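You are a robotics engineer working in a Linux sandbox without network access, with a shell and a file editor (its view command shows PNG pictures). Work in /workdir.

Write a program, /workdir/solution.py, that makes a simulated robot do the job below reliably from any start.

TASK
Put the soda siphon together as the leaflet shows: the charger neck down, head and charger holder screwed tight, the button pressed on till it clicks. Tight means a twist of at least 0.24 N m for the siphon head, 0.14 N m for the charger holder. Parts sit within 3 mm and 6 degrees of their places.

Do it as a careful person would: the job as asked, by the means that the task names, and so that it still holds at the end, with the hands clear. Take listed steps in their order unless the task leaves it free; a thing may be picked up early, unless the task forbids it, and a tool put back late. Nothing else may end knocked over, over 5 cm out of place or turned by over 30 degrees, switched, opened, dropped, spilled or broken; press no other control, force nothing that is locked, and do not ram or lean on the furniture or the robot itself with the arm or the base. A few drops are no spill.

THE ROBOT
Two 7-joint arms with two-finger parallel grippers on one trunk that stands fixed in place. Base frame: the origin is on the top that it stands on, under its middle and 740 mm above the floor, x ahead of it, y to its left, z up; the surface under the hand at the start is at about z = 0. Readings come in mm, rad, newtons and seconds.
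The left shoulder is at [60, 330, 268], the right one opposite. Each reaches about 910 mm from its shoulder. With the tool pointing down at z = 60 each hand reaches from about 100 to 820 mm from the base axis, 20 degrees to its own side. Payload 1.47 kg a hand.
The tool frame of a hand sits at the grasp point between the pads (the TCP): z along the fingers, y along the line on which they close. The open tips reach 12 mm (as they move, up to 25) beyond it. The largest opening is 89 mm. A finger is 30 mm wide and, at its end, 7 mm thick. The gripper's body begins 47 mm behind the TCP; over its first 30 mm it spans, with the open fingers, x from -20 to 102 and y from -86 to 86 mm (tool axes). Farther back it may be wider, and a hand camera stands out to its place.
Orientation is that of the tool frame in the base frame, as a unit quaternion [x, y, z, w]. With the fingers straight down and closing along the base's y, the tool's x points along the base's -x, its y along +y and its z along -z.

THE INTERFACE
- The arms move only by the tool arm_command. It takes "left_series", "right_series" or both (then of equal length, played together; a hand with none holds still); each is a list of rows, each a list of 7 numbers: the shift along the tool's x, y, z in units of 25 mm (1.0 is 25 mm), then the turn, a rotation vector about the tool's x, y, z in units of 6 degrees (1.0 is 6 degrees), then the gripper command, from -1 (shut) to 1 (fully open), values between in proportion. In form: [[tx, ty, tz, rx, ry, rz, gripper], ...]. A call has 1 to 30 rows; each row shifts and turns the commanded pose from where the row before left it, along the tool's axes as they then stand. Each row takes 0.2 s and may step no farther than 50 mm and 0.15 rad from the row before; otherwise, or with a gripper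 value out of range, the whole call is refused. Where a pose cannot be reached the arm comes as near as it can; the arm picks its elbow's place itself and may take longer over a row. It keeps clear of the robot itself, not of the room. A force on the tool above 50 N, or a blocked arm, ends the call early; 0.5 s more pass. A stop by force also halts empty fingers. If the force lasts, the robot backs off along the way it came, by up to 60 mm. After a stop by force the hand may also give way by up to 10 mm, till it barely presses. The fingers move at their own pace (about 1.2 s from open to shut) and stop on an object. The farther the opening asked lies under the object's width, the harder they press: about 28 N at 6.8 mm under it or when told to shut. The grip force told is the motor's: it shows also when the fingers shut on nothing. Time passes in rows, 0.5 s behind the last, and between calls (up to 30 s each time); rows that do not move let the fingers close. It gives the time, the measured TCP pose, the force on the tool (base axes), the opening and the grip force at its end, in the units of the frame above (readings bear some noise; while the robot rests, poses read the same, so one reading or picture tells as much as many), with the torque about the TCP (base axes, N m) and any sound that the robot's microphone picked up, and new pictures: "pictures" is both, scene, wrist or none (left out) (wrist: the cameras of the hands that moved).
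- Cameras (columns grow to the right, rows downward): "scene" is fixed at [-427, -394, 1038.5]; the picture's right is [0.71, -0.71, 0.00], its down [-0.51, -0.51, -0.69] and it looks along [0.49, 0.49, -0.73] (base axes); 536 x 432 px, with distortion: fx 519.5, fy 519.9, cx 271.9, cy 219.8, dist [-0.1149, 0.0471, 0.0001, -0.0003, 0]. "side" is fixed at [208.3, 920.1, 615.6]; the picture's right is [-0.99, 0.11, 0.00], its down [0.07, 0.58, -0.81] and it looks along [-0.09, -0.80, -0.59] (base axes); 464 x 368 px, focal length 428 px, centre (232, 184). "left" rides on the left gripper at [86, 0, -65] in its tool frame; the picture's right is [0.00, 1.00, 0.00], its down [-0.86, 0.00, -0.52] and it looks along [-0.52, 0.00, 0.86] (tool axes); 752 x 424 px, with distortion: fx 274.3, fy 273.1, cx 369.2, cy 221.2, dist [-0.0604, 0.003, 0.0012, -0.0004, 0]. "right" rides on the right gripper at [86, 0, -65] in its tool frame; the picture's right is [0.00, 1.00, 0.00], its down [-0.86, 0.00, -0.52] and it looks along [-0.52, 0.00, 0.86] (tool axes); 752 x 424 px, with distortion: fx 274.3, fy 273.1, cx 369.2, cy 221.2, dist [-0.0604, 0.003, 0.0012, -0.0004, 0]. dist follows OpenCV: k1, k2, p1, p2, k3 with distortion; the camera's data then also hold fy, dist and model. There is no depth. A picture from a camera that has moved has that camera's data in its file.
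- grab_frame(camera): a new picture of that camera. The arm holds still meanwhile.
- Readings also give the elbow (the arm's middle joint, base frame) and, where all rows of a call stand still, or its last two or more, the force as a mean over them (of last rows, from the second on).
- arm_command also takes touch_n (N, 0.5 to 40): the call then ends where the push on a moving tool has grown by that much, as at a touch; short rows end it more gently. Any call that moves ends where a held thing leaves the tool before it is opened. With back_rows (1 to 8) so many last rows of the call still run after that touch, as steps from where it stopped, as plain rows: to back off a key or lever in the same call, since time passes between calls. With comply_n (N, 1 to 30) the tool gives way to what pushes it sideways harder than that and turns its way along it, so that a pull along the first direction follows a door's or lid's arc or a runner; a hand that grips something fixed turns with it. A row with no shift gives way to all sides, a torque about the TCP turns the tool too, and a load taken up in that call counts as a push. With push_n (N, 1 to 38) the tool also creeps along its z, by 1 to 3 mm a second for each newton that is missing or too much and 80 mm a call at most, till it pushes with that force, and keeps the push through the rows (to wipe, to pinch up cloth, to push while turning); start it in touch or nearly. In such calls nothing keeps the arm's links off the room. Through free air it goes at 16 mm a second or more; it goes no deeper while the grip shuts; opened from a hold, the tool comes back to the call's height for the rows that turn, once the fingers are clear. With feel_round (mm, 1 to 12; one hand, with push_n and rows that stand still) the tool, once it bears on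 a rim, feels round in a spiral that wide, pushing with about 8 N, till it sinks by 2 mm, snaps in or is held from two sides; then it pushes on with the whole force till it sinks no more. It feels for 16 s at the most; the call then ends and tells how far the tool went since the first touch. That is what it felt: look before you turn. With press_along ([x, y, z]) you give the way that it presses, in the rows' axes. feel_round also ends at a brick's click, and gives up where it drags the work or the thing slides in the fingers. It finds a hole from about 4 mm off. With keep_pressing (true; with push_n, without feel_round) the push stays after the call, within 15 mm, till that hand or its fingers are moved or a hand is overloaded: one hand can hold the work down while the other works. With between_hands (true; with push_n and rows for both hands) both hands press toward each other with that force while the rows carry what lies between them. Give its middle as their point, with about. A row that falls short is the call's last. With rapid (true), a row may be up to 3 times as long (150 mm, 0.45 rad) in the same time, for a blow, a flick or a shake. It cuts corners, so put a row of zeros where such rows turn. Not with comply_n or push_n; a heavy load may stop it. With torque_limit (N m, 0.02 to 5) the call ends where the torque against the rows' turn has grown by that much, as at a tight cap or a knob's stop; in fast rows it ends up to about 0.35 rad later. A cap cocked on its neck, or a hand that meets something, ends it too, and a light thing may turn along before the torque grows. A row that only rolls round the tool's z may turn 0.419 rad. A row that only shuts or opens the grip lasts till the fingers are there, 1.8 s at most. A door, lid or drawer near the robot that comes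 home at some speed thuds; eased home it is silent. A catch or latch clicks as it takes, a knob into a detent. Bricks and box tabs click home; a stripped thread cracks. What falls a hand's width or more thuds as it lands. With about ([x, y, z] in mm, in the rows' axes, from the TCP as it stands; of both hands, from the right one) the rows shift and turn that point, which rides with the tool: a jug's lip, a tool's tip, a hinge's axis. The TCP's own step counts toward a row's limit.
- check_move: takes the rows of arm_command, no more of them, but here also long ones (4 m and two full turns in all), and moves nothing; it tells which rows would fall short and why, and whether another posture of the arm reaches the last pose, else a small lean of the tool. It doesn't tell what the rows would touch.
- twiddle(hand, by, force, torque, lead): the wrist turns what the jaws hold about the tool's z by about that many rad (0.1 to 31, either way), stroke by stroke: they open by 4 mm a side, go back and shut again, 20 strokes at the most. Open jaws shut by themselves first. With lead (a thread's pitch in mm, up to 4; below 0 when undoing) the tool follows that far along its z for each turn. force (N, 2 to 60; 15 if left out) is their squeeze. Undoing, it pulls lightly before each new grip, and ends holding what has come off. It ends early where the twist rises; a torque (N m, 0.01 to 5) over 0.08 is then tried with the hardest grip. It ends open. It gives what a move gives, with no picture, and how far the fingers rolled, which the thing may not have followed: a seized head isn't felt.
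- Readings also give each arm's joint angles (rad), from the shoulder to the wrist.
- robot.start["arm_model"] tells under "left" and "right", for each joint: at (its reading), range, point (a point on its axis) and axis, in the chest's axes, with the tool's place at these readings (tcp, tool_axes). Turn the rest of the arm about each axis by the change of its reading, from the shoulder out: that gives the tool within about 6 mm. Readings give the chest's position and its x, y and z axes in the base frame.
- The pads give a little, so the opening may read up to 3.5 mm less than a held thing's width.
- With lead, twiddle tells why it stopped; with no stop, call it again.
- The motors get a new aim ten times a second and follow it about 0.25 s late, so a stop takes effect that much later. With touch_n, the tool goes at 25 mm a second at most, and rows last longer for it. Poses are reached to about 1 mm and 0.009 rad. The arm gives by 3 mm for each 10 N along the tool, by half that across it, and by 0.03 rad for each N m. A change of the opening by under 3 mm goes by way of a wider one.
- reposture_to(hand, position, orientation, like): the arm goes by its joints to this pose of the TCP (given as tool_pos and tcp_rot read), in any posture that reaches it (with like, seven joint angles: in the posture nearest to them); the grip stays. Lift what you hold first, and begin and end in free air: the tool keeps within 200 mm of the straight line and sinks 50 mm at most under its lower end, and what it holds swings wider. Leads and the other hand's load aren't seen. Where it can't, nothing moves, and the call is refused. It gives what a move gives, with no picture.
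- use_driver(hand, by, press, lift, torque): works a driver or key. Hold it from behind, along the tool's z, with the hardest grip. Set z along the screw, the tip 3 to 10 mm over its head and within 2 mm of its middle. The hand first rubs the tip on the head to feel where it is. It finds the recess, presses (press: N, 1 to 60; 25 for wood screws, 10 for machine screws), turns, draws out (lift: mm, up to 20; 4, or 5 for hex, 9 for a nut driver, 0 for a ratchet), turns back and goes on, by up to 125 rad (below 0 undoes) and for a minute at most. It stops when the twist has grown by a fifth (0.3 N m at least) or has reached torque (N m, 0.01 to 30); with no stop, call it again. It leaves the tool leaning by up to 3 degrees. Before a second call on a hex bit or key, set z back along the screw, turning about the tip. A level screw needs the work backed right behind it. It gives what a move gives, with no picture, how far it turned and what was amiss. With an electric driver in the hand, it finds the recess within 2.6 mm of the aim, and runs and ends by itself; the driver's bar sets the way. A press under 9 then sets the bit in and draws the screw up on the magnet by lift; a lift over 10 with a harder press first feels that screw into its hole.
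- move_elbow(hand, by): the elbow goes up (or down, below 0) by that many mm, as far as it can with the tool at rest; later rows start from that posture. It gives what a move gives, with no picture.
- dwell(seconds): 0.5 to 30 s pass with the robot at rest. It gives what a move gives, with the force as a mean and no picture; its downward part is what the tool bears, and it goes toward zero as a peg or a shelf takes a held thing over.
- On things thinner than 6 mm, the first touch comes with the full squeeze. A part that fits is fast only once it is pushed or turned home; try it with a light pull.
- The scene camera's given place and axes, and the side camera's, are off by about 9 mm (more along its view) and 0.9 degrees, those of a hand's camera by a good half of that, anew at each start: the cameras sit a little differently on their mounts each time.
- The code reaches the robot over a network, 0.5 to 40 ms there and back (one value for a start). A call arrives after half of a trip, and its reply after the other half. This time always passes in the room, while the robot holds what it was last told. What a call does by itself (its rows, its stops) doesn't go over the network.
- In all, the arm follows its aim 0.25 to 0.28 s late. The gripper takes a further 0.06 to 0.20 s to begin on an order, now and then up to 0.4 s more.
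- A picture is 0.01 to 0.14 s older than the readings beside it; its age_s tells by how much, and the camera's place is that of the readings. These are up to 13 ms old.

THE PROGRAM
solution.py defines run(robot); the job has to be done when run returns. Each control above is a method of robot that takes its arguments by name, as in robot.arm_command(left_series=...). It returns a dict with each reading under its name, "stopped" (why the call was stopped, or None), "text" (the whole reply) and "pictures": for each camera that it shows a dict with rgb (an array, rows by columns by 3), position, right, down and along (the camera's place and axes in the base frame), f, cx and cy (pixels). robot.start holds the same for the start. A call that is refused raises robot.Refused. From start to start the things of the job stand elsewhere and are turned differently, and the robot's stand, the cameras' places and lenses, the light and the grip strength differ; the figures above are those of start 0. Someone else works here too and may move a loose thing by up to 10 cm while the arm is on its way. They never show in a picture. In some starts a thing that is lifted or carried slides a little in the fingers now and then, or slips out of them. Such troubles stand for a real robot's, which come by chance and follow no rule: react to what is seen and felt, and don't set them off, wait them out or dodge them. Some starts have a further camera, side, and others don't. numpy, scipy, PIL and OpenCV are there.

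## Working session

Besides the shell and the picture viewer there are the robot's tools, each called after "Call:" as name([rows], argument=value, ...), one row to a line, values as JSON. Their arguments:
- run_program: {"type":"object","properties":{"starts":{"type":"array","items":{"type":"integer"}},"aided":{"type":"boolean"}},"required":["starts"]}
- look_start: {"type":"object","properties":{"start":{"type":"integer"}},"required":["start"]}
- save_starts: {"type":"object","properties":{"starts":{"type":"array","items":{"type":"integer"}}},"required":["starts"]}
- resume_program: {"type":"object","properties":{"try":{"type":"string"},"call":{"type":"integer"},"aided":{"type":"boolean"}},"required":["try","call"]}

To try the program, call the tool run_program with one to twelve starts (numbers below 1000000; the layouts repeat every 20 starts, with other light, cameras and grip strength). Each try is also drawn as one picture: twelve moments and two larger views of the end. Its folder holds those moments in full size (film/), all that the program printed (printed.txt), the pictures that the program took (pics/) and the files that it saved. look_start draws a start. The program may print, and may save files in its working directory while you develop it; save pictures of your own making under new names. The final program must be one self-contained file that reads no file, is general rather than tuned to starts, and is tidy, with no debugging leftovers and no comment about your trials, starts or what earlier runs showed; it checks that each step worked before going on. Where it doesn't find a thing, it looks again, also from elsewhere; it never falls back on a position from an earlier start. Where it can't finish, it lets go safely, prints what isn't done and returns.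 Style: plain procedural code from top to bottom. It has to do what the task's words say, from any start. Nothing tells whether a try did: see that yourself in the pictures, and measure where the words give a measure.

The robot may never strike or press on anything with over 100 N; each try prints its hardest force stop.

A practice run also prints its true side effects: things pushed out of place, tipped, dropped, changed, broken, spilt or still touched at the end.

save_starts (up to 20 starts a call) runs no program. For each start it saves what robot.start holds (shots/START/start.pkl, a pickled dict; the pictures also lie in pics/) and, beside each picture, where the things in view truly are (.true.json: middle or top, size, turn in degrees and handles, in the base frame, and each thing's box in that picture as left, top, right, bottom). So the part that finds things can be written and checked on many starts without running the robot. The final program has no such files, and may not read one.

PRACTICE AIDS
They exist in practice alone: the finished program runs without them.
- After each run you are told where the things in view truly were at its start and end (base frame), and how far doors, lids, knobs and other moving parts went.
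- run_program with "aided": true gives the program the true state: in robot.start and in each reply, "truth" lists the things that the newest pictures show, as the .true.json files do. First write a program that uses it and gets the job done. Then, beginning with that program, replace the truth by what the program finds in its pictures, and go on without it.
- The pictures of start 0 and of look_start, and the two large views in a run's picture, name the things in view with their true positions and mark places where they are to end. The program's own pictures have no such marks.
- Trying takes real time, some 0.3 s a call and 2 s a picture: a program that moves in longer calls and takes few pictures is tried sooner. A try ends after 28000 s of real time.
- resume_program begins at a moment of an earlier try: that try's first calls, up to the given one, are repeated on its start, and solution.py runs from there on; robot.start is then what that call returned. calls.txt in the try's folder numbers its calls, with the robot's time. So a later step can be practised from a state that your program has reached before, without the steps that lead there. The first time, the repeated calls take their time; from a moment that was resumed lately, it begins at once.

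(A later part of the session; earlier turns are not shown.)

```bash
cd /workdir; cat dev/p5_fit.py dev/p6_find.py
```

```text
# ---------------------------------------------------------------- fitting a thing's outline to pictures

# from logarithms of red, green and blue to lightness, redness and yellowness
TINTS = np.array([[0.2, 0.2, 0.2], [1.0, -1.0, 0.0], [0.4, 0.4, -0.8]], np.float32)
DARK = 25.0
PAINT_TINTS = np.log(np.array(list(PAINTS.values())) + DARK) @ TINTS.T


def tints_of(view, blur):
    return cv2.transform(np.log(cv2.GaussianBlur(view['rgb'].astype(np.float32), (0, 0), blur) + DARK), TINTS)


def slopes_of(view, blur):
    """How the tints change along a picture's rows and columns, strong and weak edges made more alike."""
    if blur not in view:
        rgb = cv2.GaussianBlur(view['rgb'].astype(np.float32), (0, 0), blur)
        level = cv2.GaussianBlur(rgb, (0, 0), 2.0 + blur) + DARK
        slopes = [cv2.transform(cv2.Scharr(rgb, -1, *way) / 32 / level, TINTS) for way in ((1, 0), (0, 1))]
        energy = cv2.GaussianBlur((slopes[0] ** 2 + slopes[1] ** 2).sum(-1), (0, 0), 1.5 + 1.5 * blur)
        view[blur] = [slope / np.sqrt(2.5 * energy + (0.02 / (1 + blur)) ** 2)[..., None] for slope in slopes]
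    return view[blur]


def middle_of(name, pose):
    return pose[0] + pose[1][:, 2] * HEIGHT[name] / 2


def outline(view, name, pose):
    """The edges that a thing at a pose would show in a view, among the other things; None if hardly any."""
    origin, middle = camera_of(view)[0], middle_of(name, pose)
    pixel = np.linalg.norm(middle - origin) / view['lens'][0, 0]
    own = solids_of(name, pose)
    spacing = max(2.5 * pixel, HEIGHT[name] / 50, 0.02 * max(solid.get('half', [0])[0] for solid in own))
    spots, directions = map(np.vstack, zip(*[edges_of(solid, origin, spacing) for solid in own]))
    inside = project(view, spots)[1]
    if inside.sum() < 12:
        return None
    spots, directions = spots[inside], directions[inside]
    solids = own + (hand_solids(view, name) if view['name'] in HANDS else [])
    for other, other_pose in world.items():
        off_sight = np.linalg.norm(np.cross(middle_of(other, other_pose) - origin, unit(middle - origin)))
        if other != name and off_sight < SPAN[name] + SPAN[other]:
            solids += solids_of(other, other_pose)
    far = np.linalg.norm(spots - origin, axis=1)
    rays = (spots - origin) / far[:, None]
    across = np.cross(rays, directions)
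    weights = np.linalg.norm(across, axis=1)
    across = unit(across + 1e-9)
    both = unit(np.vstack([rays + side * across / view['lens'][0, 0] for side in (-1, 1)]))
    fars, paints, normals = [values.reshape(2, len(spots), *values.shape[1:]) for values in cast(solids, origin, both)]
    shown = (fars.max(0) > far - 1 - 2 * pixel) & (np.abs(fars.min(0) - far) * weights < 8 + 4 * pixel)
    shown &= (paints[0] != paints[1]) | (np.linalg.norm(normals[0] - normals[1], axis=1) > 0.8)
    shown &= robot_depth(view, rays, fingers=False) > far
    if shown.sum() < 8:
        return None
    spots, directions, across, paints = spots[shown], directions[shown], across[shown], paints[:, shown]
    pixels = project(view, spots)[0]
    normal = unit(project(view, spots + 0.1 * directions)[0] - pixels + 1e-9) @ [[0, 1], [-1, 0]]
    normal *= np.sign(((project(view, spots + across)[0] - pixels) * normal).sum(1, keepdims=True))
    change = PAINT_TINTS[paints[1]] - PAINT_TINTS[paints[0]]
    mirror = (paints == PAINT_NAMES.index('chrome')).any(0) & (paints != PAINT_NAMES.index('black')).all(0)
    sure = np.minimum(np.linalg.norm(change, axis=1) / 0.3, 1) * np.where(mirror, 0.2, 0.75)
    weights = weights[shown] * (0.3 + sure) * np.minimum(spacing / (2.5 * pixel), 1.5)
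    return {'view': view, 'spots': spots, 'pixels': pixels, 'normal': normal.astype(np.float32), 'weights': weights,
            'change': (unit(change + 1e-9) * sure[:, None]).astype(np.float32), 'unsure': (1 - sure).astype(np.float32)}


def edge_match(edges, pixels, blur):
    """How well the picture shows each edge at these pixels: up to about 1."""
    by_column, by_row = [sample(slope, pixels) for slope in slopes_of(edges['view'], blur)]
    u, v = edges['normal'][:, :1], edges['normal'][:, 1:]
    across, along = u * by_column + v * by_row, u * by_row - v * by_column
    clean = np.sqrt(np.einsum('...i,...i', across, across)) - np.sqrt(np.einsum('...i,...i', along, along))
    return np.einsum('...i,...i', across, edges['change']) + edges['unsure'] * clean


def moved(name, pose, step):
    """A pose after a shift and a turn about the thing's middle."""
    middle, turn = middle_of(name, pose), turn_by(step[3:])
    return middle + step[:3] + turn @ (pose[0] - middle), turn @ pose[1]


def fit_pose(name, views, guess, doubts, blurs=(2.0, 0.7, 0.7)):
    """Fit a thing's outline to the views. Each row of doubts is a shift and turn by which the guess may be off.

    Returns the pose, and how well the edges match there (0 to about 0.8)."""
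    doubts = np.array(doubts, float)
    best, spread = np.zeros(len(doubts)), np.eye(len(doubts))
    for stage, blur in enumerate(blurs):
        pose, start = moved(name, guess, best @ doubts), best
        outlines = [edges for edges in (outline(view, name, pose) for view in views) if edges]
        if not outlines:
            return guess, 0.0
        for edges in outlines:
            shifts = doubts[:, None, :3] + np.cross(doubts[:, None, 3:], edges['spots'] - middle_of(name, pose))
            edges['drift'] = (project(edges['view'], edges['spots'] + 0.05 * shifts)[0] - edges['pixels']) / 0.05
        drift = np.hstack([edges['drift'].reshape(len(doubts), -1) for edges in outlines])
        if stage:
            spread = np.linalg.inv(np.eye(len(doubts)) + drift @ drift.T / drift.shape[1] / blurs[stage - 1] ** 2)
        for round_ in range(len(doubts) + 1):
            count = 100 * len(doubts) if stage == round_ == 0 else 25 * len(doubts)
            tries = np.vstack([best, state['dice'].multivariate_normal(best, spread, count)])
            scores = sum(edge_match(edges, edges['pixels'] + np.tensordot(tries - start, edges['drift'], 1), blur) @ edges['weights']
                         for edges in outlines)
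            order = np.argsort(0.5 * (tries ** 2).sum(1) - scores / 5)
            elite = tries[order[:3 * len(doubts)]]
            best, match = elite[0], scores[order[0]]
            spread = 0.1 * spread + 1.2 * (elite - best).T @ (elite - best) / len(elite)
    return moved(name, guess, best @ doubts), match / (5 + sum(edges['weights'].sum() for edges in outlines))


def level_doubts(shift, turn=0.0):
    """The doubts of a thing that stands on a level."""
    return [[shift, 0, 0, 0, 0, 0], [0, shift, 0, 0, 0, 0]] + ([[0, 0, 0, 0, 0, turn]] if turn else [])


# ---------------------------------------------------------------- finding the things on the table

# lightness, redness and yellowness that a paint shows against the table
SEEN_TINTS = {'teal': (-0.45, -0.58, -0.22), 'white': (0.09, -0.03, -0.11), 'grey': (-0.03, -0.04, -0.12),
              'red': (-0.3, 0.68, 0.33), 'black': (-0.66, -0.03, -0.1), 'yellow': (-0.13, 0.11, 0.58),
              'gold': (-0.38, 0.2, 0.55), 'wood': (-0.14, 0.18, 0.22)}

# height, radius and paint of the rings by which a standing thing shows
MARKS = {'rack': [(40, 0, 'wood')], 'bottle': [(40, 0, 'teal'), (100, 20, 'teal')], 'head': [(12, 0, 'black'), (40, 19, 'black')],
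         'gasket': [(7, 11, 'red')], 'charger': [(25, 0, 'gold'), (50, 0, 'gold')], 'button': [(12, 4, 'yellow')],
         'holder': [(25, 0, 'black'), (70, 8, 'grey')], 'level tube': [(40, 12, 'white')]}
CELL = 4.0
SHOWS = 0.36   # an outline that matches better than this is the thing's


def table_cells(step, margin):
    """A grid of spots on the table."""
    centre, axes = state['table']
    x, y = [np.arange(margin - size / 2, size / 2 - margin, step) for size in TABLE_SIZE]
    return np.stack([*np.meshgrid(x, y, indexing='ij'), np.zeros((len(x), len(y)))], -1) @ axes.T + centre


def prepare(view):
    """Give a view its tints against the table's, and the depths at which the robot or the leaflet hides things."""
    if 'tints' not in view:
        view['depth'] = depth_map(view, solids_of('leaflet', world['leaflet']) if 'leaflet' in world else ())
        tints = tints_of(view, 0.8)
        weights, pixels = sight_in(view, table_cells(12, 15))
        view['tints'] = tints - np.median(sample(tints, pixels[weights > 0]) if weights.any() else tints[0], 0)
    return view


def sight_in(view, points):
    """How well a prepared view shows each point, from 0 to 1, and at which pixel."""
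    pixels, inside = project(view, points)
    far = np.linalg.norm(points - camera_of(view)[0], axis=-1)
    return (inside & (far < sample(view['depth'], pixels)) & (far < 900)) * np.minimum((450 / far) ** 2, 1), pixels


def paint_maps(views, cells, marks):
    """For each height and paint: how much the views agree that this paint is at this height over each cell."""
    sums = {mark: 0.0 for mark in marks}
    seen = {height: 0.2 for height, _ in marks}
    for view in map(prepare, views):
        for height in seen:
            weights, pixels = sight_in(view, cells + UP * height)
            seen[height] = seen[height] + weights
            tints = sample(view['tints'], pixels)
            for paint in [paint for at, paint in marks if at == height]:
                wanted = np.array(SEEN_TINTS[paint], np.float32)
                off = (tints - wanted) / (np.array([0.17, 0.04, 0.02], np.float32) + np.abs(wanted) * [0.1, 0.3, 0.3])
                sums[height, paint] = sums[height, paint] + weights * np.exp(-0.5 * np.einsum('...i,...i', off, off))
    return {mark: (total / seen[mark[0]]).astype(np.float32) for mark, total in sums.items()}


def likely_spots(maps, cells, marks, free, count):
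    """The free cells where the marks show best."""
    likeness = 1.0
    for height, radius, paint in marks:
        ring = np.exp(-(np.hypot(*np.mgrid[-7:8, -7:8]) - radius / CELL) ** 2).astype(np.float32)
        likeness = likeness * (cv2.filter2D(maps[height, paint], -1, ring / ring.sum()).clip(0) + 0.02) ** (1 / len(marks))
    likeness = (likeness - cv2.GaussianBlur(likeness, (0, 0), 40 / CELL)) * free
    peaks = (likeness == ndimage.maximum_filter(likeness, 9)) & (likeness > 0.04)
    return cells[peaks][np.argsort(-likeness[peaks])[:count]]


def nearest_views(views, point, count):
    seeing = [view for view in views if sight_in(prepare(view), point[None])[0][0] > 0]
    return sorted(seeing, key=lambda view: np.linalg.norm(camera_of(view)[0] - point))[:count]


def evidence_for(name, views, pose, blur=1.0):
    """How much the views speak for a thing at a pose: each edge that shows adds to it, each one that is missing takes from it."""
    outlines = [edges for edges in (outline(view, name, pose) for view in views) if edges]
    return sum((edge_match(edges, edges['pixels'], blur) - 0.2) @ edges['weights'] for edges in outlines)


def has_spout(name):
    return name == 'head' or (name == 'bottle' and 'head' in stack)


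def fit_standing(name, views, foot, doubt):
    """Fit an upright thing near a spot; for the head, find which way the spout points too."""
    views = nearest_views(views, foot + UP * HEIGHT[name] * 0.6, 5)
    pose, match = fit_pose(name, views, standing(*foot), level_doubts(doubt))
    if has_spout(name) and match > 0.2:
        pose = max((standing(*pose[0], yaw) for yaw in np.arange(48) * math.pi / 24), key=lambda p: evidence_for(name, views[:3], p, 1.4))
        pose, match = fit_pose(name, views, pose, level_doubts(1.5, 0.15))
    return pose, match


def find_leaflet(views, spots):
    """The leaflet is the sloping sheet on which most of the spots lie that were matched between pictures."""
    spots = spots[on_table(spots, -20) & (spots[:, 2] > 12) & (spots[:, 2] < LEAFLET_SIZE[2])]
    best, most = None, 25
    for yaw in np.radians(np.arange(0, 360, 1.0)):
        local = spots @ turn_by(UP * yaw)
        feet = local[:, 1] - local[:, 2] / math.tan(LEAFLET_SLOPE)
        counts, bins = np.histogram(feet, np.arange(-1500, 1500, 4))
        near = np.abs(feet - bins[np.convolve(counts, [1, 1], 'same').argmax()]) < 6
        if near.sum() > most:
            middle = np.percentile(local[near, 0], [2, 98]).mean(), np.median(feet[near]) + LEAFLET_SIZE[1] / 2, 0
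            best, most = standing(*turn_by(UP * yaw) @ middle, yaw), near.sum()
    if best is None:
        return None
    doubts = [[*(25 * best[1][:, 0]), 0, 0, 0], [*(3 * best[1][:, 1]), 0, 0, 0], [0, 0, 0, 0, 0, 0.01]]
    pose, match = fit_pose('leaflet', views, best, doubts)
    log('leaflet', most, pose[0] - best[0], match)  #DEV
    return pose


def find_rack(views, cells, wood):
    """The rack is the largest patch of wood colour."""
    patches, count = ndimage.label(cv2.GaussianBlur(wood, (0, 0), 2.0) > max(0.4 * wood.max(), 0.1))
    if not count:
        return None
    spots = cells[patches == 1 + np.bincount(patches.ravel())[1:].argmax()]
    lengthwise = np.linalg.svd(spots - spots.mean(0), full_matrices=False)[2][0]
    guess = standing(*spots.mean(0), math.atan2(lengthwise[1], lengthwise[0]))
    doubts = [[*(12 * lengthwise), 0, 0, 0], [*(5 * np.cross(UP, lengthwise)), 0, 0, 0], [0, 0, 0, 0, 0, 0.05]]
    pose, match = fit_pose('rack', nearest_views(views, guess[0] + UP * 40, 5), guess, doubts)
    log('rack', len(spots), pose[0] - guess[0], match)  #DEV
    return pose if match > 0.25 else None


def find_standing(names, views):
    """Look for things that stand on the table or in the rack, and note those that show."""
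    cells = table_cells(CELL, 5)
    maps = paint_maps(views, cells, {(height, paint) for name in names for height, _, paint in MARKS.get(name, ())})
    if 'rack' in names and (pose := find_rack(views, cells, maps[40, 'wood'])):
        world['rack'] = pose
    for name in [name for name in (*list(MARKS)[1:], 'riser tube') if name in names]:
        if name in MARKS:
            feet = likely_spots(maps, cells, MARKS[name], room_distance(cells + UP * 20) > 2, 8)
        else:
            feet = [world['rack'][0] + UP * 6] if 'rack' in world else []
        best = SHOWS
        for foot in feet:
            pose, match = fit_standing(name, views, foot, 4.0)
            state.setdefault('cands', []).append((name, 0, match, pose, foot))  #DEV
            if match > best:
                best, found = match, pose
            if best > 0.5:
                break
        if best > SHOWS:
            world[name] = found
            log_found(name, best)  #DEV


# ---------------------------------------------------------------- finding a part that has fallen or been moved

# the paint that a part shows when it lies, its height then, its length, and how far its middle is from the part's foot
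STREAK = {'bottle': ('teal', 35, 100, 62), 'level tube': ('white', 18, 24, 22), 'riser tube': ('grey', 9, 120, 66),
          'gasket': ('red', 16, 0, 4), 'head': ('black', 28, 30, 24), 'button': ('yellow', 10, 0, 7.5),
          'charger': ('gold', 10, 45, 35), 'holder': ('black', 22, 12, 48)}

# the tilts, and the turns about their own axes, in which the parts come to rest when they fall
ON_ITS_SIDE, UPSIDE_DOWN = (math.pi / 2, 0.0), (math.pi, 0.0)
RESTS = {'bottle': [ON_ITS_SIDE], 'level tube': [(1.42, 0.0), UPSIDE_DOWN], 'riser tube': [(1.5, 0.0)], 'gasket': [ON_ITS_SIDE],
         'head': [(math.pi / 2, 1.29), (math.pi / 2, -1.29)], 'button': [ON_ITS_SIDE, UPSIDE_DOWN],
         'charger': [ON_ITS_SIDE], 'holder': [ON_ITS_SIDE, UPSIDE_DOWN]}


def resting(name, spot, tilt, spin, yaw):
    """The pose of a part that rests on the table over a spot, its top tilted toward yaw."""
    rot = turn_by(UP * yaw) @ turn_by([0.0, tilt, 0.0]) @ turn_by(UP * spin)
    pose = spot - STREAK[name][3] * rot[:, 2], rot
    return shifted(pose, -UP * skin_of(name, pose)[:, 2].min())


def doubts_of(name, pose, shift):
    """The doubts of a part that rests on the table."""
    turns = abs(pose[1][2, 2]) < 0.98 or has_spout(name)
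    return level_doubts(shift, min(2 * shift / min(HEIGHT[name], 70), 0.3) * turns)


def likely_streaks(name, views, cells, free, count):
    """The spots and directions in which a streak of a part's paint shows best."""
    paint, height, length, _ = STREAK[name]
    shows = paint_maps(views, cells, [(height, paint)])[height, paint] * free
    grid, yaws = np.mgrid[-17:18, -17:18].transpose(1, 2, 0) * CELL, np.arange(36) * math.pi / 36
    likeness = []
    for yaw in yaws:
        along, across = np.abs(grid @ turn_by(UP * yaw)[:2, :2]).transpose(2, 0, 1)
        core, halo = [np.exp(-(np.maximum(along - length / 2, 0) ** 2 + across ** 2) / wide ** 2) for wide in (4.0, 25.0)]
        likeness.append(cv2.filter2D(shows, -1, core / core.sum() - halo / halo.sum()))
    best = np.max(likeness, 0)
    peaks = (best == ndimage.maximum_filter(best, 11)) & (best > 0.03)
    order = np.argsort(-best[peaks])[:count]
    return list(zip(cells[peaks][order], yaws[np.argmax(likeness, 0)][peaks][order] + yaw_of(state['table'][1])))


def fit_fallen(name, views, spot, yaw):
    """Fit a part near a spot in each way in which it may have come to rest. Returns the best poses with their matches."""
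    views = nearest_views(views, spot + UP * STREAK[name][1], 4)
    fits = []
    for rest in RESTS[name]:
        count = 1 if rest == UPSIDE_DOWN else 2 if STREAK[name][2] > 40 else 12
        seeds = [resting(name, spot, *rest, yaw + 2 * math.pi * k / count) for k in range(count)]
        rough = [fit_pose(name, views[:3], seed, doubts_of(name, seed, 6.0), (2.0,))[0] for seed in seeds]
        rough.sort(key=lambda pose: -evidence_for(name, views, pose, 1.4))
        fits += [fit_pose(name, views, pose, doubts_of(name, pose, 2.5)) for pose in rough[:3]]
    return fits


def fit_leaning(name, views, spot):
    """Fit a part near a spot that leans on something, at whatever angle."""
    views, dice = nearest_views(views, spot + UP * STREAK[name][1], 4), state['dice']
    doubts = np.diag([6.0] * 3 + [min(20 / HEIGHT[name], 0.3)] * 3)
    poses = [resting(name, spot, math.acos(dice.uniform(-1, 1)), *dice.uniform(0, 2 * math.pi, 2)) for _ in range(300)]
    for count, scale, blurs in ((25, 1.0, (3.0,)), (8, 0.7, (2.0, 1.4)), (3, 0.4, (1.4, 0.7, 0.7))):
        poses.sort(key=lambda pose: -evidence_for(name, views[:3], pose, blurs[0]))
        fits = [fit_pose(name, views, pose, scale * doubts, blurs) for pose in poses[:count]]
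        poses = [pose for pose, _ in fits]
    return [fit for fit in fits if skin_of(name, fit[0])[:, 2].min() > -3]


def find_part(name, views, near, reach, least=SHOWS):
    """Look for a part within reach of a spot, standing or fallen, and note it if it shows."""
    cells = table_cells(CELL, 5)
    free = (room_distance(cells + UP * 20) > 2) & (np.linalg.norm((cells - near)[..., :2], axis=-1) < reach)
    if name in MARKS:
        maps = paint_maps(views, cells, {(height, paint) for height, _, paint in MARKS[name]})
        feet = likely_spots(maps, cells, MARKS[name], free, 5)
    else:
        world['rack'] = find_rack(views, cells, paint_maps(views, cells, [(40, 'wood')])[40, 'wood']) or world['rack']
        feet = [world['rack'][0] + UP * 6]
    fits = [fit_standing(name, views, foot, 4.0) for foot in feet]
    streaks = [] if name == 'bottle' and stack else likely_streaks(name, views, cells, free, 4)
    for spot, yaw in streaks:
        fits += fit_fallen(name, views, spot, yaw)
    for spot, _ in streaks[:2] if len(views) > 1 else ():
        if all(match < SHOWS + 0.04 for _, match in fits):
            fits += fit_leaning(name, views, spot)
    state['fits'] = fits  #DEV
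    fits = [fit for fit in fits if fit[1] > least]
    if fits:
        world[name], match = max(fits, key=lambda fit: evidence_for(name, nearest_views(views, middle_of(name, fit[0]), 4), fit[0]))
        log_found(name, match)  #DEV
```

```bash
cd /workdir; cat dev/p7_survey.py dev/p8_plan.py
```

```text
# ---------------------------------------------------------------- looking round

def sight_of(view, points):
    """How well a view shows each point, from 0 to 1."""
    way = points - camera_of(view)[0]
    far = np.linalg.norm(way, axis=1)
    seen = project(view, points)[1] & (robot_depth(view, way / far[:, None]) > far)
    return seen * np.minimum((480 / far) ** 2, 1)


def high_postures(hand, count):
    """Postures, by chance, from which the hand looks down on the table from over all things on it."""
    joints = state['dice'].uniform([-2.0, -0.9, 0, 1.2, -0.45, -0.45, -2.8], [2.5, 0.2, 0, 2.5, 0.45, 0.45, 2.8], (30 * count, 7))
    joints[:, 5] += math.pi - joints[:, 3] - joints[:, 1]
    places, rots = tool_poses(hand, joints)
    chosen = np.flatnonzero((places[:, 2] > 340) & (places[:, 2] < 420) & (rots[:, 2, :] @ [-0.52, 0, 0.86] < -0.72))[:3 * count]
    chosen = chosen[clearance(hand, joints[chosen], WIDEST) > 26][:count]
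    return [(joints[i], (places[i], rots[i])) for i in chosen]


def survey(count, near=None):
    """Take so many pictures with the free hands that the table, or its part near a spot, is seen well in several."""
    points = table_cells(35, 20).reshape(-1, 3) + UP * 20
    if near is None:
        points = points[wall_distance(points) > (200 if state['keep above'] else 0)]
    else:
        points = points[np.argsort(np.linalg.norm(points - near, axis=1))[:110]]
    points = points[room_distance(points) > 15]
    free = [hand for hand in HANDS if state['load'][hand] is None]
    for hand in HANDS if near is None else free:
        park(hand)
    options = [(hand, joints, sight_of(planned_view(hand, joints, tool), points))
               for hand in free for joints, tool in high_postures(hand, 120)]
    wanted, chosen = np.ones(len(points)), []
    for _ in range(min(count, len(options))):
        spent = [hand for hand in HANDS if sum(other == hand for other, _ in chosen) >= 0.6 * count + 0.5]
        gains = [(0.2 if hand in spent else 1.0) * (wanted @ sight) for hand, _, sight in options]
        hand, joints, sight = options.pop(int(np.argmax(gains)))
        wanted *= 1 - 0.55 * sight
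        chosen.append((hand, joints))
    views = []
    for hand in free:
        for joints in sorted((joints for other, joints in chosen if other == hand), key=lambda joints: joints[0]):
            if travel(hand, joints):
                views.append(take_view(hand))
        park(hand)
    return views


def take_stock(start_views):
    """Find the table, how the hand cameras sit, and the things. Till then the arms stay over all of them."""
    find_table(start_views)
    state['keep above'] = LEAFLET_SIZE[2] + 10
    views = [view for view in start_views if view['name'] in HANDS]
    for count in (12, 8, 8):
        views += survey(count)
        spots = calibrate(views[-20:])
        if 'leaflet' not in world and (pose := find_leaflet(views, spots)):
            world['leaflet'] = pose
        if 'leaflet' in world:
            find_standing([name for name in (*MARKS, 'riser tube') if name not in world], views)
        if len(world) == len(SHAPES):
            state['keep above'] = 0.0
            return
    raise Stuck('not found: ' + ', '.join(name for name in SHAPES if name not in world))


def search(name):
    """Look for a thing that has gone: round where it was last, then all over the table."""
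    spot, views = state['last seen'][name], []
    for count, near, reach, least in ((5, spot, 260, SHOWS), (12, None, 2000, SHOWS), (10, None, 2000, SHOWS - 0.07)):
        views += survey(count, near)
        find_part(name, views, spot, reach, least)
        if name in world:
            return
    raise Stuck(f'the {name} is nowhere to be seen')


def look_at(hand, name):
    """Take a close picture of a thing and note how it stands. Returns the picture, and the move from how it stood to that."""
    view, before = take_view(hand), world[name]
    pose, match = fit_pose(name, [view], before, doubts_of(name, before, 4.0))
    log_fit('look', name, pose, match)  #DEV
    if match > SHOWS - 0.06 * (tilt_of(before[1]) > 0.2):
        world[name] = pose
    else:
        state['last seen'][name] = world.pop(name)[0]
        find_part(name, [view], before[0], 130, SHOWS + 0.1)
    if name not in world or np.linalg.norm(middle_of(name, world[name]) - middle_of(name, before)) > 8 or match < SHOWS - 0.06:
        raise Trouble(f'the {name} is not where it was')
    return view, compose(pose, invert(before))


def fit_widely(name, view, guess, doubts, wider):
    """Fit a part close to a guess, or so many times farther off if it clearly matches better there."""
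    close, far = [fit_pose(name, [view], guess, np.array(doubts) * np.reshape(scale, (-1, 1))) for scale in (1.0, wider)]
    return far if far[1] > close[1] + 0.06 else close


def measure_load(view):
    """Find how the held part sits between the fingers: it may have slid along the pads, or swung on them."""
    hand, (name, grip), (place, rot) = view['name'], view['held'], view['tool']
    pose = compose(view['tool'], grip)
    swing = 0.04 * rot[:, 1]
    doubts = [[*(2.0 * rot[:, 0]), 0, 0, 0], [*(2.0 * rot[:, 2]), 0, 0, 0], [*(0.8 * rot[:, 1]), 0, 0, 0],
              [*np.cross(swing, middle_of(name, pose) - place - 18 * rot[:, 2]), *swing], [0, 0, 0, *(0.05 * pose[1][:, 2])]]
    count = 4 + has_spout(name)
    pose, match = fit_widely(name, view, pose, doubts[:count], [3.0, 3.0, 1.0, 3.0, 2.0][:count])
    if name == 'button':
        end_over_end = moved(name, pose, np.concatenate([np.zeros(3), math.pi * rot[:, 1]]))
        pose = end_over_end if evidence_for(name, [view], end_over_end) > evidence_for(name, [view], pose) + 6 else pose
    log_load(name, compose(view['tool'], grip), pose, match, rot)  #DEV
    if match > 0.25:
        state['load'][hand] = name, compose(invert(view['tool']), pose)


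# ---------------------------------------------------------------- the parts' measures, and plans for handling them

ORDER = ('level tube', 'riser tube', 'gasket', 'head', 'button', 'charger', 'holder')

# how near to a part's foot the fingers may come, and its width there
GRASP = {'bottle': (124, 35), 'level tube': (32, 32), 'riser tube': (124, 12), 'gasket': (1, 31),
         'head': (50, 26), 'button': (3, 19), 'charger': (30, 18), 'holder': (38, 36)}
PLAY = 19.0   # by so much the fingers open wider than a part

# in the bottle's frame: where a part's foot comes to rest, its height at the first touch, and how much higher it may be let go
SEAT = {'level tube': ((0, 0, 108), 140, 14), 'riser tube': ((0, 0, 29), 149, 10), 'gasket': ((0, 0, 152), 165, 5),
        'head': ((0, 0, 137.2), 165, 4), 'button': ((41, 0, 174), 183, 2), 'charger': ((0, 0, 174), 198, 6),
        'holder': ((0, 0, 186), 238, 6)}

# height of a screwed part's foot when tight, and of the finger tips over it; the twist that it is given, and the least that will do
THREAD = {'head': (128, 47.5, 0.40, 0.29), 'holder': (174, 38, 0.25, 0.18)}
PITCH = 3.0
SPOUT_ROOM = 1.1   # the angle that the spout keeps from the hand that holds the bottle

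YAWS = np.arange(18) * math.pi / 9
GOOD = 20.0        # the rating of a way that needs no better one


def gripping(name, yaw, lean):
    """The tool on an upright part, in the part's frame. A leaning hand takes it near the pads' lower corner."""
    height, width = GRASP[name]
    rot, aside = tool_down(yaw, lean), np.clip(25 * lean, -10, 10)
    return UP * (height + (15 - abs(aside)) * abs(math.sin(lean))) - rot @ [aside, 0, tip_reach(width)], rot


def pad_corners(tips, rot):
    return tips[..., None, :] + np.array([[-15, 0, 0], [15, 0, 0], [-15, 0, -30], [15, 0, -30]]) @ rot.T


def pinch(name, rot, floor):
    """Where a tool with these axes best takes a part, however it lies, with its pads no nearer to the part's foot than floor.

    Returns the tool's pose and the part's width there, or None."""
    pose = world[name]
    middle = middle_of(name, pose)
    skin = ((skin_of(name, pose) - middle) @ rot).astype(np.float32)
    low, high = skin.min(0), skin.max(0)
    tips = np.mgrid[low[0] - 12:high[0] + 12:2, 0:1, low[2] + 3:high[2] + 20:1.5].reshape(3, -1).T.astype(np.float32)
    corners = pad_corners(middle + tips @ rot.T, rot)
    tips = tips[((corners[..., 2] > 1.5) & ((corners - pose[0]) @ pose[1][:, 2] > floor)).all(1)]
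    if not len(tips):
        return None
    outside = np.maximum(np.abs(skin[:, 0] - tips[:, :1]), np.abs(skin[:, 2] - tips[:, 2:] + 15)) - 15
    sides = [side * skin[:, 1] for side in (-1, 1)]
    reaches = [np.where(outside < 1, side, -99).max(1) for side in sides]
    bearing = np.minimum(*[(np.clip(-outside / 4, 0, 1) * (side > reach[:, None] - 0.5)).sum(1) for side, reach in zip(sides, reaches)])
    best = np.argmax(np.minimum(bearing, 30) - 0.2 * np.linalg.norm(tips - [0, 0, 12], axis=1))
    width = float(reaches[0][best] + reaches[1][best])
    if bearing[best] < 4 or width > WIDEST - 12:
        return None
    return (middle + rot @ (tips[best] + [0, (reaches[1][best] - reaches[0][best]) / 2, -tip_reach(width)]), rot), width


def lean_in(grip):
    """The lean that the hand has when the part in it is upright; above 0 the camera is on the lower side."""
    return math.atan2(-grip[1][0, 2], -grip[1][2, 2])


def fit_to_seat(name, grip, width):
    """Whether a part that is held like this can be put on its seat."""
    corners = (pad_corners(UP * tip_reach(width), np.eye(3)) - grip[0]) @ grip[1][:, 2]
    return abs(grip[1][1, 2]) < 0.1 and -1.65 < lean_in(grip) < 1.35 and corners.min() > GRASP[name][0] - 5


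def grips_on(name, lean, anyhow):
    """Groups of tool poses that take a part for its seat, or else anyhow; each with the part's width."""
    pose = world[name]
    if tilt_of(pose[1]) < 0.1 and not anyhow:
        return [([compose(pose, gripping(name, yaw, lean)) for yaw in YAWS], GRASP[name][1])]
    yaws = math.atan2(pose[1][1, 2], pose[1][0, 2]) + np.arange(4) * math.pi / 2 if abs(pose[1][2, 2]) < 0.98 else YAWS
    rots = [rot for rot in (tool_down(yaw, lean) for yaw in yaws) if anyhow or rot[:, 2] @ pose[1][:, 2] < 0.1]
    grips = filter(None, (pinch(name, rot, -999 if anyhow else GRASP[name][0] - 1) for rot in rots))
    return [([tool], width) for tool, width in grips if anyhow or fit_to_seat(name, compose(invert(tool), pose), width)]


def lifts_clear(name, offsets):
    """Whether a part touches nothing when it is taken from its place by way of these offsets."""
    balls = load_balls(name, world[name])
    along = np.vstack([np.linspace(a, b, 5) for a, b in zip(offsets, offsets[1:])])
    skip = (name, 'bottle' if world[name][0][2] > 20 else 'rack' if name == 'riser tube' else name)
    gaps = (room_distance(balls[:, :3] + along[:, None], skip) - balls[:, 3]).min(1)
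    return gaps.min() > min(gaps[-1] - 1, 3)


def grasp_paths(name, tools):
    """Paths from hovering to gripping: from above, or sidelong to a part that stands under something."""
    above = np.outer((130 if name == 'riser tube' and tilt_of(world[name][1]) < 0.1 else 70, 42, 0), UP)
    paths = [[shifted(tool, by) for by in above] for tool in tools] if lifts_clear(name, above) else []
    for tool in tools if abs(tools[0][1][2, 2]) < 0.98 else ():
        back = -unit(tool[1][:, 2] * [1, 1, 0])
        sidelong = [80 * back + 45 * UP, 50 * back + 6 * UP, 4 * UP, 0 * UP]
        if not lifts_clear(name, above) and lifts_clear(name, sidelong):
            paths.append([shifted(tool, by) for by in sidelong])
    return paths


def seat_of(name):
    """Where a part's foot is to rest, and the height from which on it may touch. The bottle's seat is its site on the table."""
    if name == 'bottle':
        return state['site'], 4.0
    return compose(world['bottle'], standing(*SEAT[name][0]))[0], SEAT[name][1]


def plan_placing(name, hand, grip, waits=(0.0, 0.5, 1.0)):
    """The way of a held part to its seat: by a spot from which the camera sees past it to the seat, then straight down."""
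    foot, touch = seat_of(name)
    camera, angle = np.array([86.0, 0.0, -65.0]), 0.3 - 0.2 * lean_in(grip)
    paths = []
    for yaw in YAWS:
        seated = compose(standing(*foot, yaw), invert(grip))
        over, rot = shifted(seated, UP * (touch + 25 - foot[2])), seated[1]
        ray = rot @ [-math.sin(angle), 0.0, math.cos(angle)]
        far = max((over[0] + rot @ camera - UP * touch)[2] / -ray[2], 125.0)
        paths.append([(foot * [1, 1, 0] + UP * touch - far * ray - rot @ camera, rot), over, seated])
    for wait in waits:
        way = best_way(hand, paths, GRASP[name][1] + PLAY, ('bottle',) * (name != 'bottle'),
                       waiting_posture(other_hand(hand), wait), (name, grip))
        if way:
            return way
    return None


def laying(name, grip, width):
    """The hand's lean, and its height, at which a held part best comes to stand or lie on the table; and how far amiss that is."""
    options = []
    for lean in np.arange(-0.95, 0.46, 0.05):
        rot = tool_down(0.0, lean)
        pose = compose((np.zeros(3), rot), grip)
        balls = load_balls(name, pose)
        height = -min(skin_of(name, pose)[:, 2].min(), (balls[:, 2] - balls[:, 3]).min() + 5)
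        fall = max(1.5 - height - pad_corners(rot[:, 2] * tip_reach(width), rot)[:, 2].min(), 0)
        tilt = tilt_of(pose[1])
        amiss = 0.2 + abs(tilt - RESTS[name][0][0]) if tilt > 0.3 or name in ('riser tube', 'charger') else 4 * tilt
        options.append((amiss + 0.04 * fall + 0.05 * abs(lean), lean, height + fall))
    return min(options)


def plan_grasp(name, anyhow=False, waits=(0.0, 0.5, 1.0)):
    """The way to take a part, with the hand as upright as may be, such that it can be put on its seat, or else laid down better."""
    best, grips = None, {}
    price = 12 if tilt_of(world[name][1]) < 0.1 else 0
    for wait in waits:
        for leans in ((0.0,), (0.25, -0.25), (0.5, -0.5), (0.8, -0.8), (1.05, -1.05)):
            for lean in leans:
                grips[lean] = grips.get(lean) or grips_on(name, lean, anyhow)
                for tools, width in grips[lean]:
                    paths = grasp_paths(name, tools)
                    for hand in HANDS:
                        way = best_way(hand, paths, min(width + PLAY, WIDEST), (name,), waiting_posture(other_hand(hand), wait))
                        if way and (best is None or way['rating'] - price * abs(lean) > best['rating']):
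                            rating = min(way['rating'], onward_rating(name, way, width, anyhow)) - price * abs(lean)
                            best = best_of([best, rating > -40 and dict(way, rating=rating, part=width)])
            if best and price and best['rating'] > GOOD - price * abs(leans[0]) - 4:
                return best
        if best and best['rating'] > 6:
            break
    return best


def onward_rating(name, way, width, anyhow):
    """How well a part that was taken this way can be brought on. A hand that lies flat at the seat sees and aims less well."""
    grip = compose(invert(way['path'][-1]), world[name])
    if anyhow:
        amiss = laying(name, grip, width)[0]
        return GOOD + 10 - 25 * amiss if amiss < 0.9 else -99
    pose = world.pop(name)
    onward = plan_placing(name, way['hand'], grip, (0.0,))
    world[name] = pose
    return onward['rating'] + 5 - 12 * max(abs(lean_in(grip)) - 1.05, 0) if onward else -99


def plan_fetching(name):
    return plan_grasp(name) or plan_grasp(name, anyhow=True)


def free_sites(count, skip=()):
    """Free spots on the table, those that both arms reach best first, and not too close to each other."""
    spots = table_cells(20, 90).reshape(-1, 3)
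    room = np.minimum(room_distance(spots + UP * 30, skip), room_distance(spots + UP * 200, skip) - 20)
    room = np.minimum(room, wall_distance(spots) - 60)
    worth = np.minimum(room, 130) - 0.3 * np.linalg.norm(spots - [260, 0, 0], axis=1) - 1e3 * (room < 55)
    sites = []
    for spot in spots[np.argsort(-worth)[:300]]:
        if all(np.linalg.norm(spot - site) > 60 for site in sites):
            sites.append(spot)
    return sites[:count]


def plan_laying(hand):
    """The way to put the held part down on a free spot, if possible such that it can then be taken for its seat."""
    name, grip = state['load'][hand]
    _, lean, height = laying(name, grip, opening_of(hand))
    ways = []
    for site in free_sites(4):
        for yaw in YAWS[::2]:
            rot = tool_down(yaw, lean)
            tool = site - middle_of(name, compose((np.zeros(3), rot), grip)) * [1, 1, 0] + UP * height, rot
            path = [shifted(tool, UP * up) for up in (70, 14, 0)]
            ways.append(best_way(hand, [path], min(opening_of(hand) + PLAY, WIDEST), (), waiting_posture(other_hand(hand), 0.0), (name, grip)))
    ways = sorted(filter(None, ways), key=lambda way: -min(way['rating'], GOOD))
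    for way in ways[:12] if 'bottle' in world else ():
        place, rot = compose(way['path'][-1], grip)
        lying = resting(name, middle_of(name, (place, rot)), *RESTS[name][0], math.atan2(rot[1, 2], rot[0, 2]))
        world[name] = lying if tilt_of(rot) > 0.3 else standing(*place[:2], 0.0, yaw_of(rot))
        onward = plan_grasp(name, waits=(0.0,))
        del world[name]
        if onward and onward['rating'] > 8:
            return way
    return ways[0] if ways else None


def plan_looking():
    """The way for a free hand to a spot from which its camera looks down on the siphon."""
    top = world['bottle'][0] + UP * max([140] + [place[2] + HEIGHT[name] for name, (place, _) in stack.items()])
    rots = [tool_down(yaw, lean) for yaw in YAWS for lean in (0.0, -0.4)]
    paths = [[(top - rot @ [30, 0, 85], rot)] for rot in rots]
    return best_of(best_way(hand, paths, 60.0, (), waiting_posture(other_hand(hand), 0.0)) for hand in HANDS if not state['load'][hand])


def turning_pose(name, yaw, foot_height):
    """The tool straight on a part that is being screwed on."""
    return world['bottle'][0] + UP * (foot_height + THREAD[name][1] + tip_reach(GRASP[name][1])), tool_down(yaw)


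def plan_turning(name, hand):
    """The way to screw a part on from above, in strokes as long as there is room for."""
    best = None
    for stroke in (5.4, 3.6, 1.8):
        paths = [[turning_pose(name, yaw, stack[name][0][2] + 55)]
                 + [turning_pose(name, yaw - angle, THREAD[name][0] + 8) for angle in np.arange(0, stroke + 0.1, 0.9)] for yaw in YAWS]
        way = best_way(hand, paths, GRASP[name][1] + PLAY, ('bottle',), waiting_posture(other_hand(hand), 0.0))
        best = best_of([best, way and dict(way, stroke=stroke, rating=way['rating'] - 2 * (5.4 - stroke))])
        if best and best['rating'] > GOOD - 5:
            break
    return best


def plan_hold(hand, beside, spout=None):
    """The way for a hand to hold the bottle from the side, away from the spout if its direction is given."""
    paths = []
    for yaw in np.arange(24) * math.pi / 12:
        if spout is None or math.cos(spout - 0.35 - (yaw + math.pi)) < math.cos(SPOUT_ROOM + 0.35):
            paths += [[(world['bottle'][0] + UP * (92 + up) - (8 + back) * heading(yaw), tool_down(yaw, math.pi / 2 - 0.4))
                       for back, up in ((90, 40), (45, 8), (0, 0))]]
    parts = dict(stack)
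    stack.clear()
    way = best_way(hand, paths, WIDEST, ('bottle',), beside)
    stack.update(parts)
    return way and dict(way, beside=None)


def plan_screwing(name):
    """The way to screw a part on with that hand which best leaves the other one room to hold the bottle."""
    ways = []
    for hand in HANDS:
        way = plan_turning(name, hand)
        if way:
            hold = plan_hold(other_hand(hand), way['postures'][1])
            ways.append(dict(way, hold=hold, rating=min(way['rating'], hold['rating'] + 5) if hold else way['rating'] - 30))
    return best_of(ways)


def site_rating(site, to_beat):
    """Go through the rest of the job in thought with the bottle at a site; returns the rating of its hardest step."""
    things, parts, rating = dict(world), dict(stack), np.inf
    world['bottle'] = site, world['bottle'][1]
    for name in ORDER:
        if name in world and tilt_of(world[name][1]) < 0.1:
            way = plan_grasp(name, waits=(0.0,))
            rating = min(rating, way['rating'] if way else 0.0)
            state.setdefault('site log', []).append((name, way and (way['hand'], round(way['rating']))))  #DEV
        world.pop(name, None)
        stack.setdefault(name, standing(*SEAT[name][0]))
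        if name in THREAD and name not in state['tight']:
            way = plan_screwing(name)
            rating = min(rating, way['rating'] if way else -50.0)
            state['site log'].append(way and (way['hand'], round(way['rating'])))  #DEV
        if rating <= to_beat:
            break
    stack.clear()
    stack.update(parts)
    world.update(things)
    return rating


def choose_site():
    """Leave the bottle where it is if the job can be done there; otherwise find it a better site."""
    state['site log'] = []  #DEV
    state['site'], rating = None, site_rating(world['bottle'][0], -np.inf) + 6
    for site in free_sites(5, ('bottle',)):
        if rating > GOOD - 4:
            break
        if (better := site_rating(site, rating)) > rating:
            state['site'], rating = site, better
    log('site', state['site'], rating, state['site log'][:9])  #DEV
```

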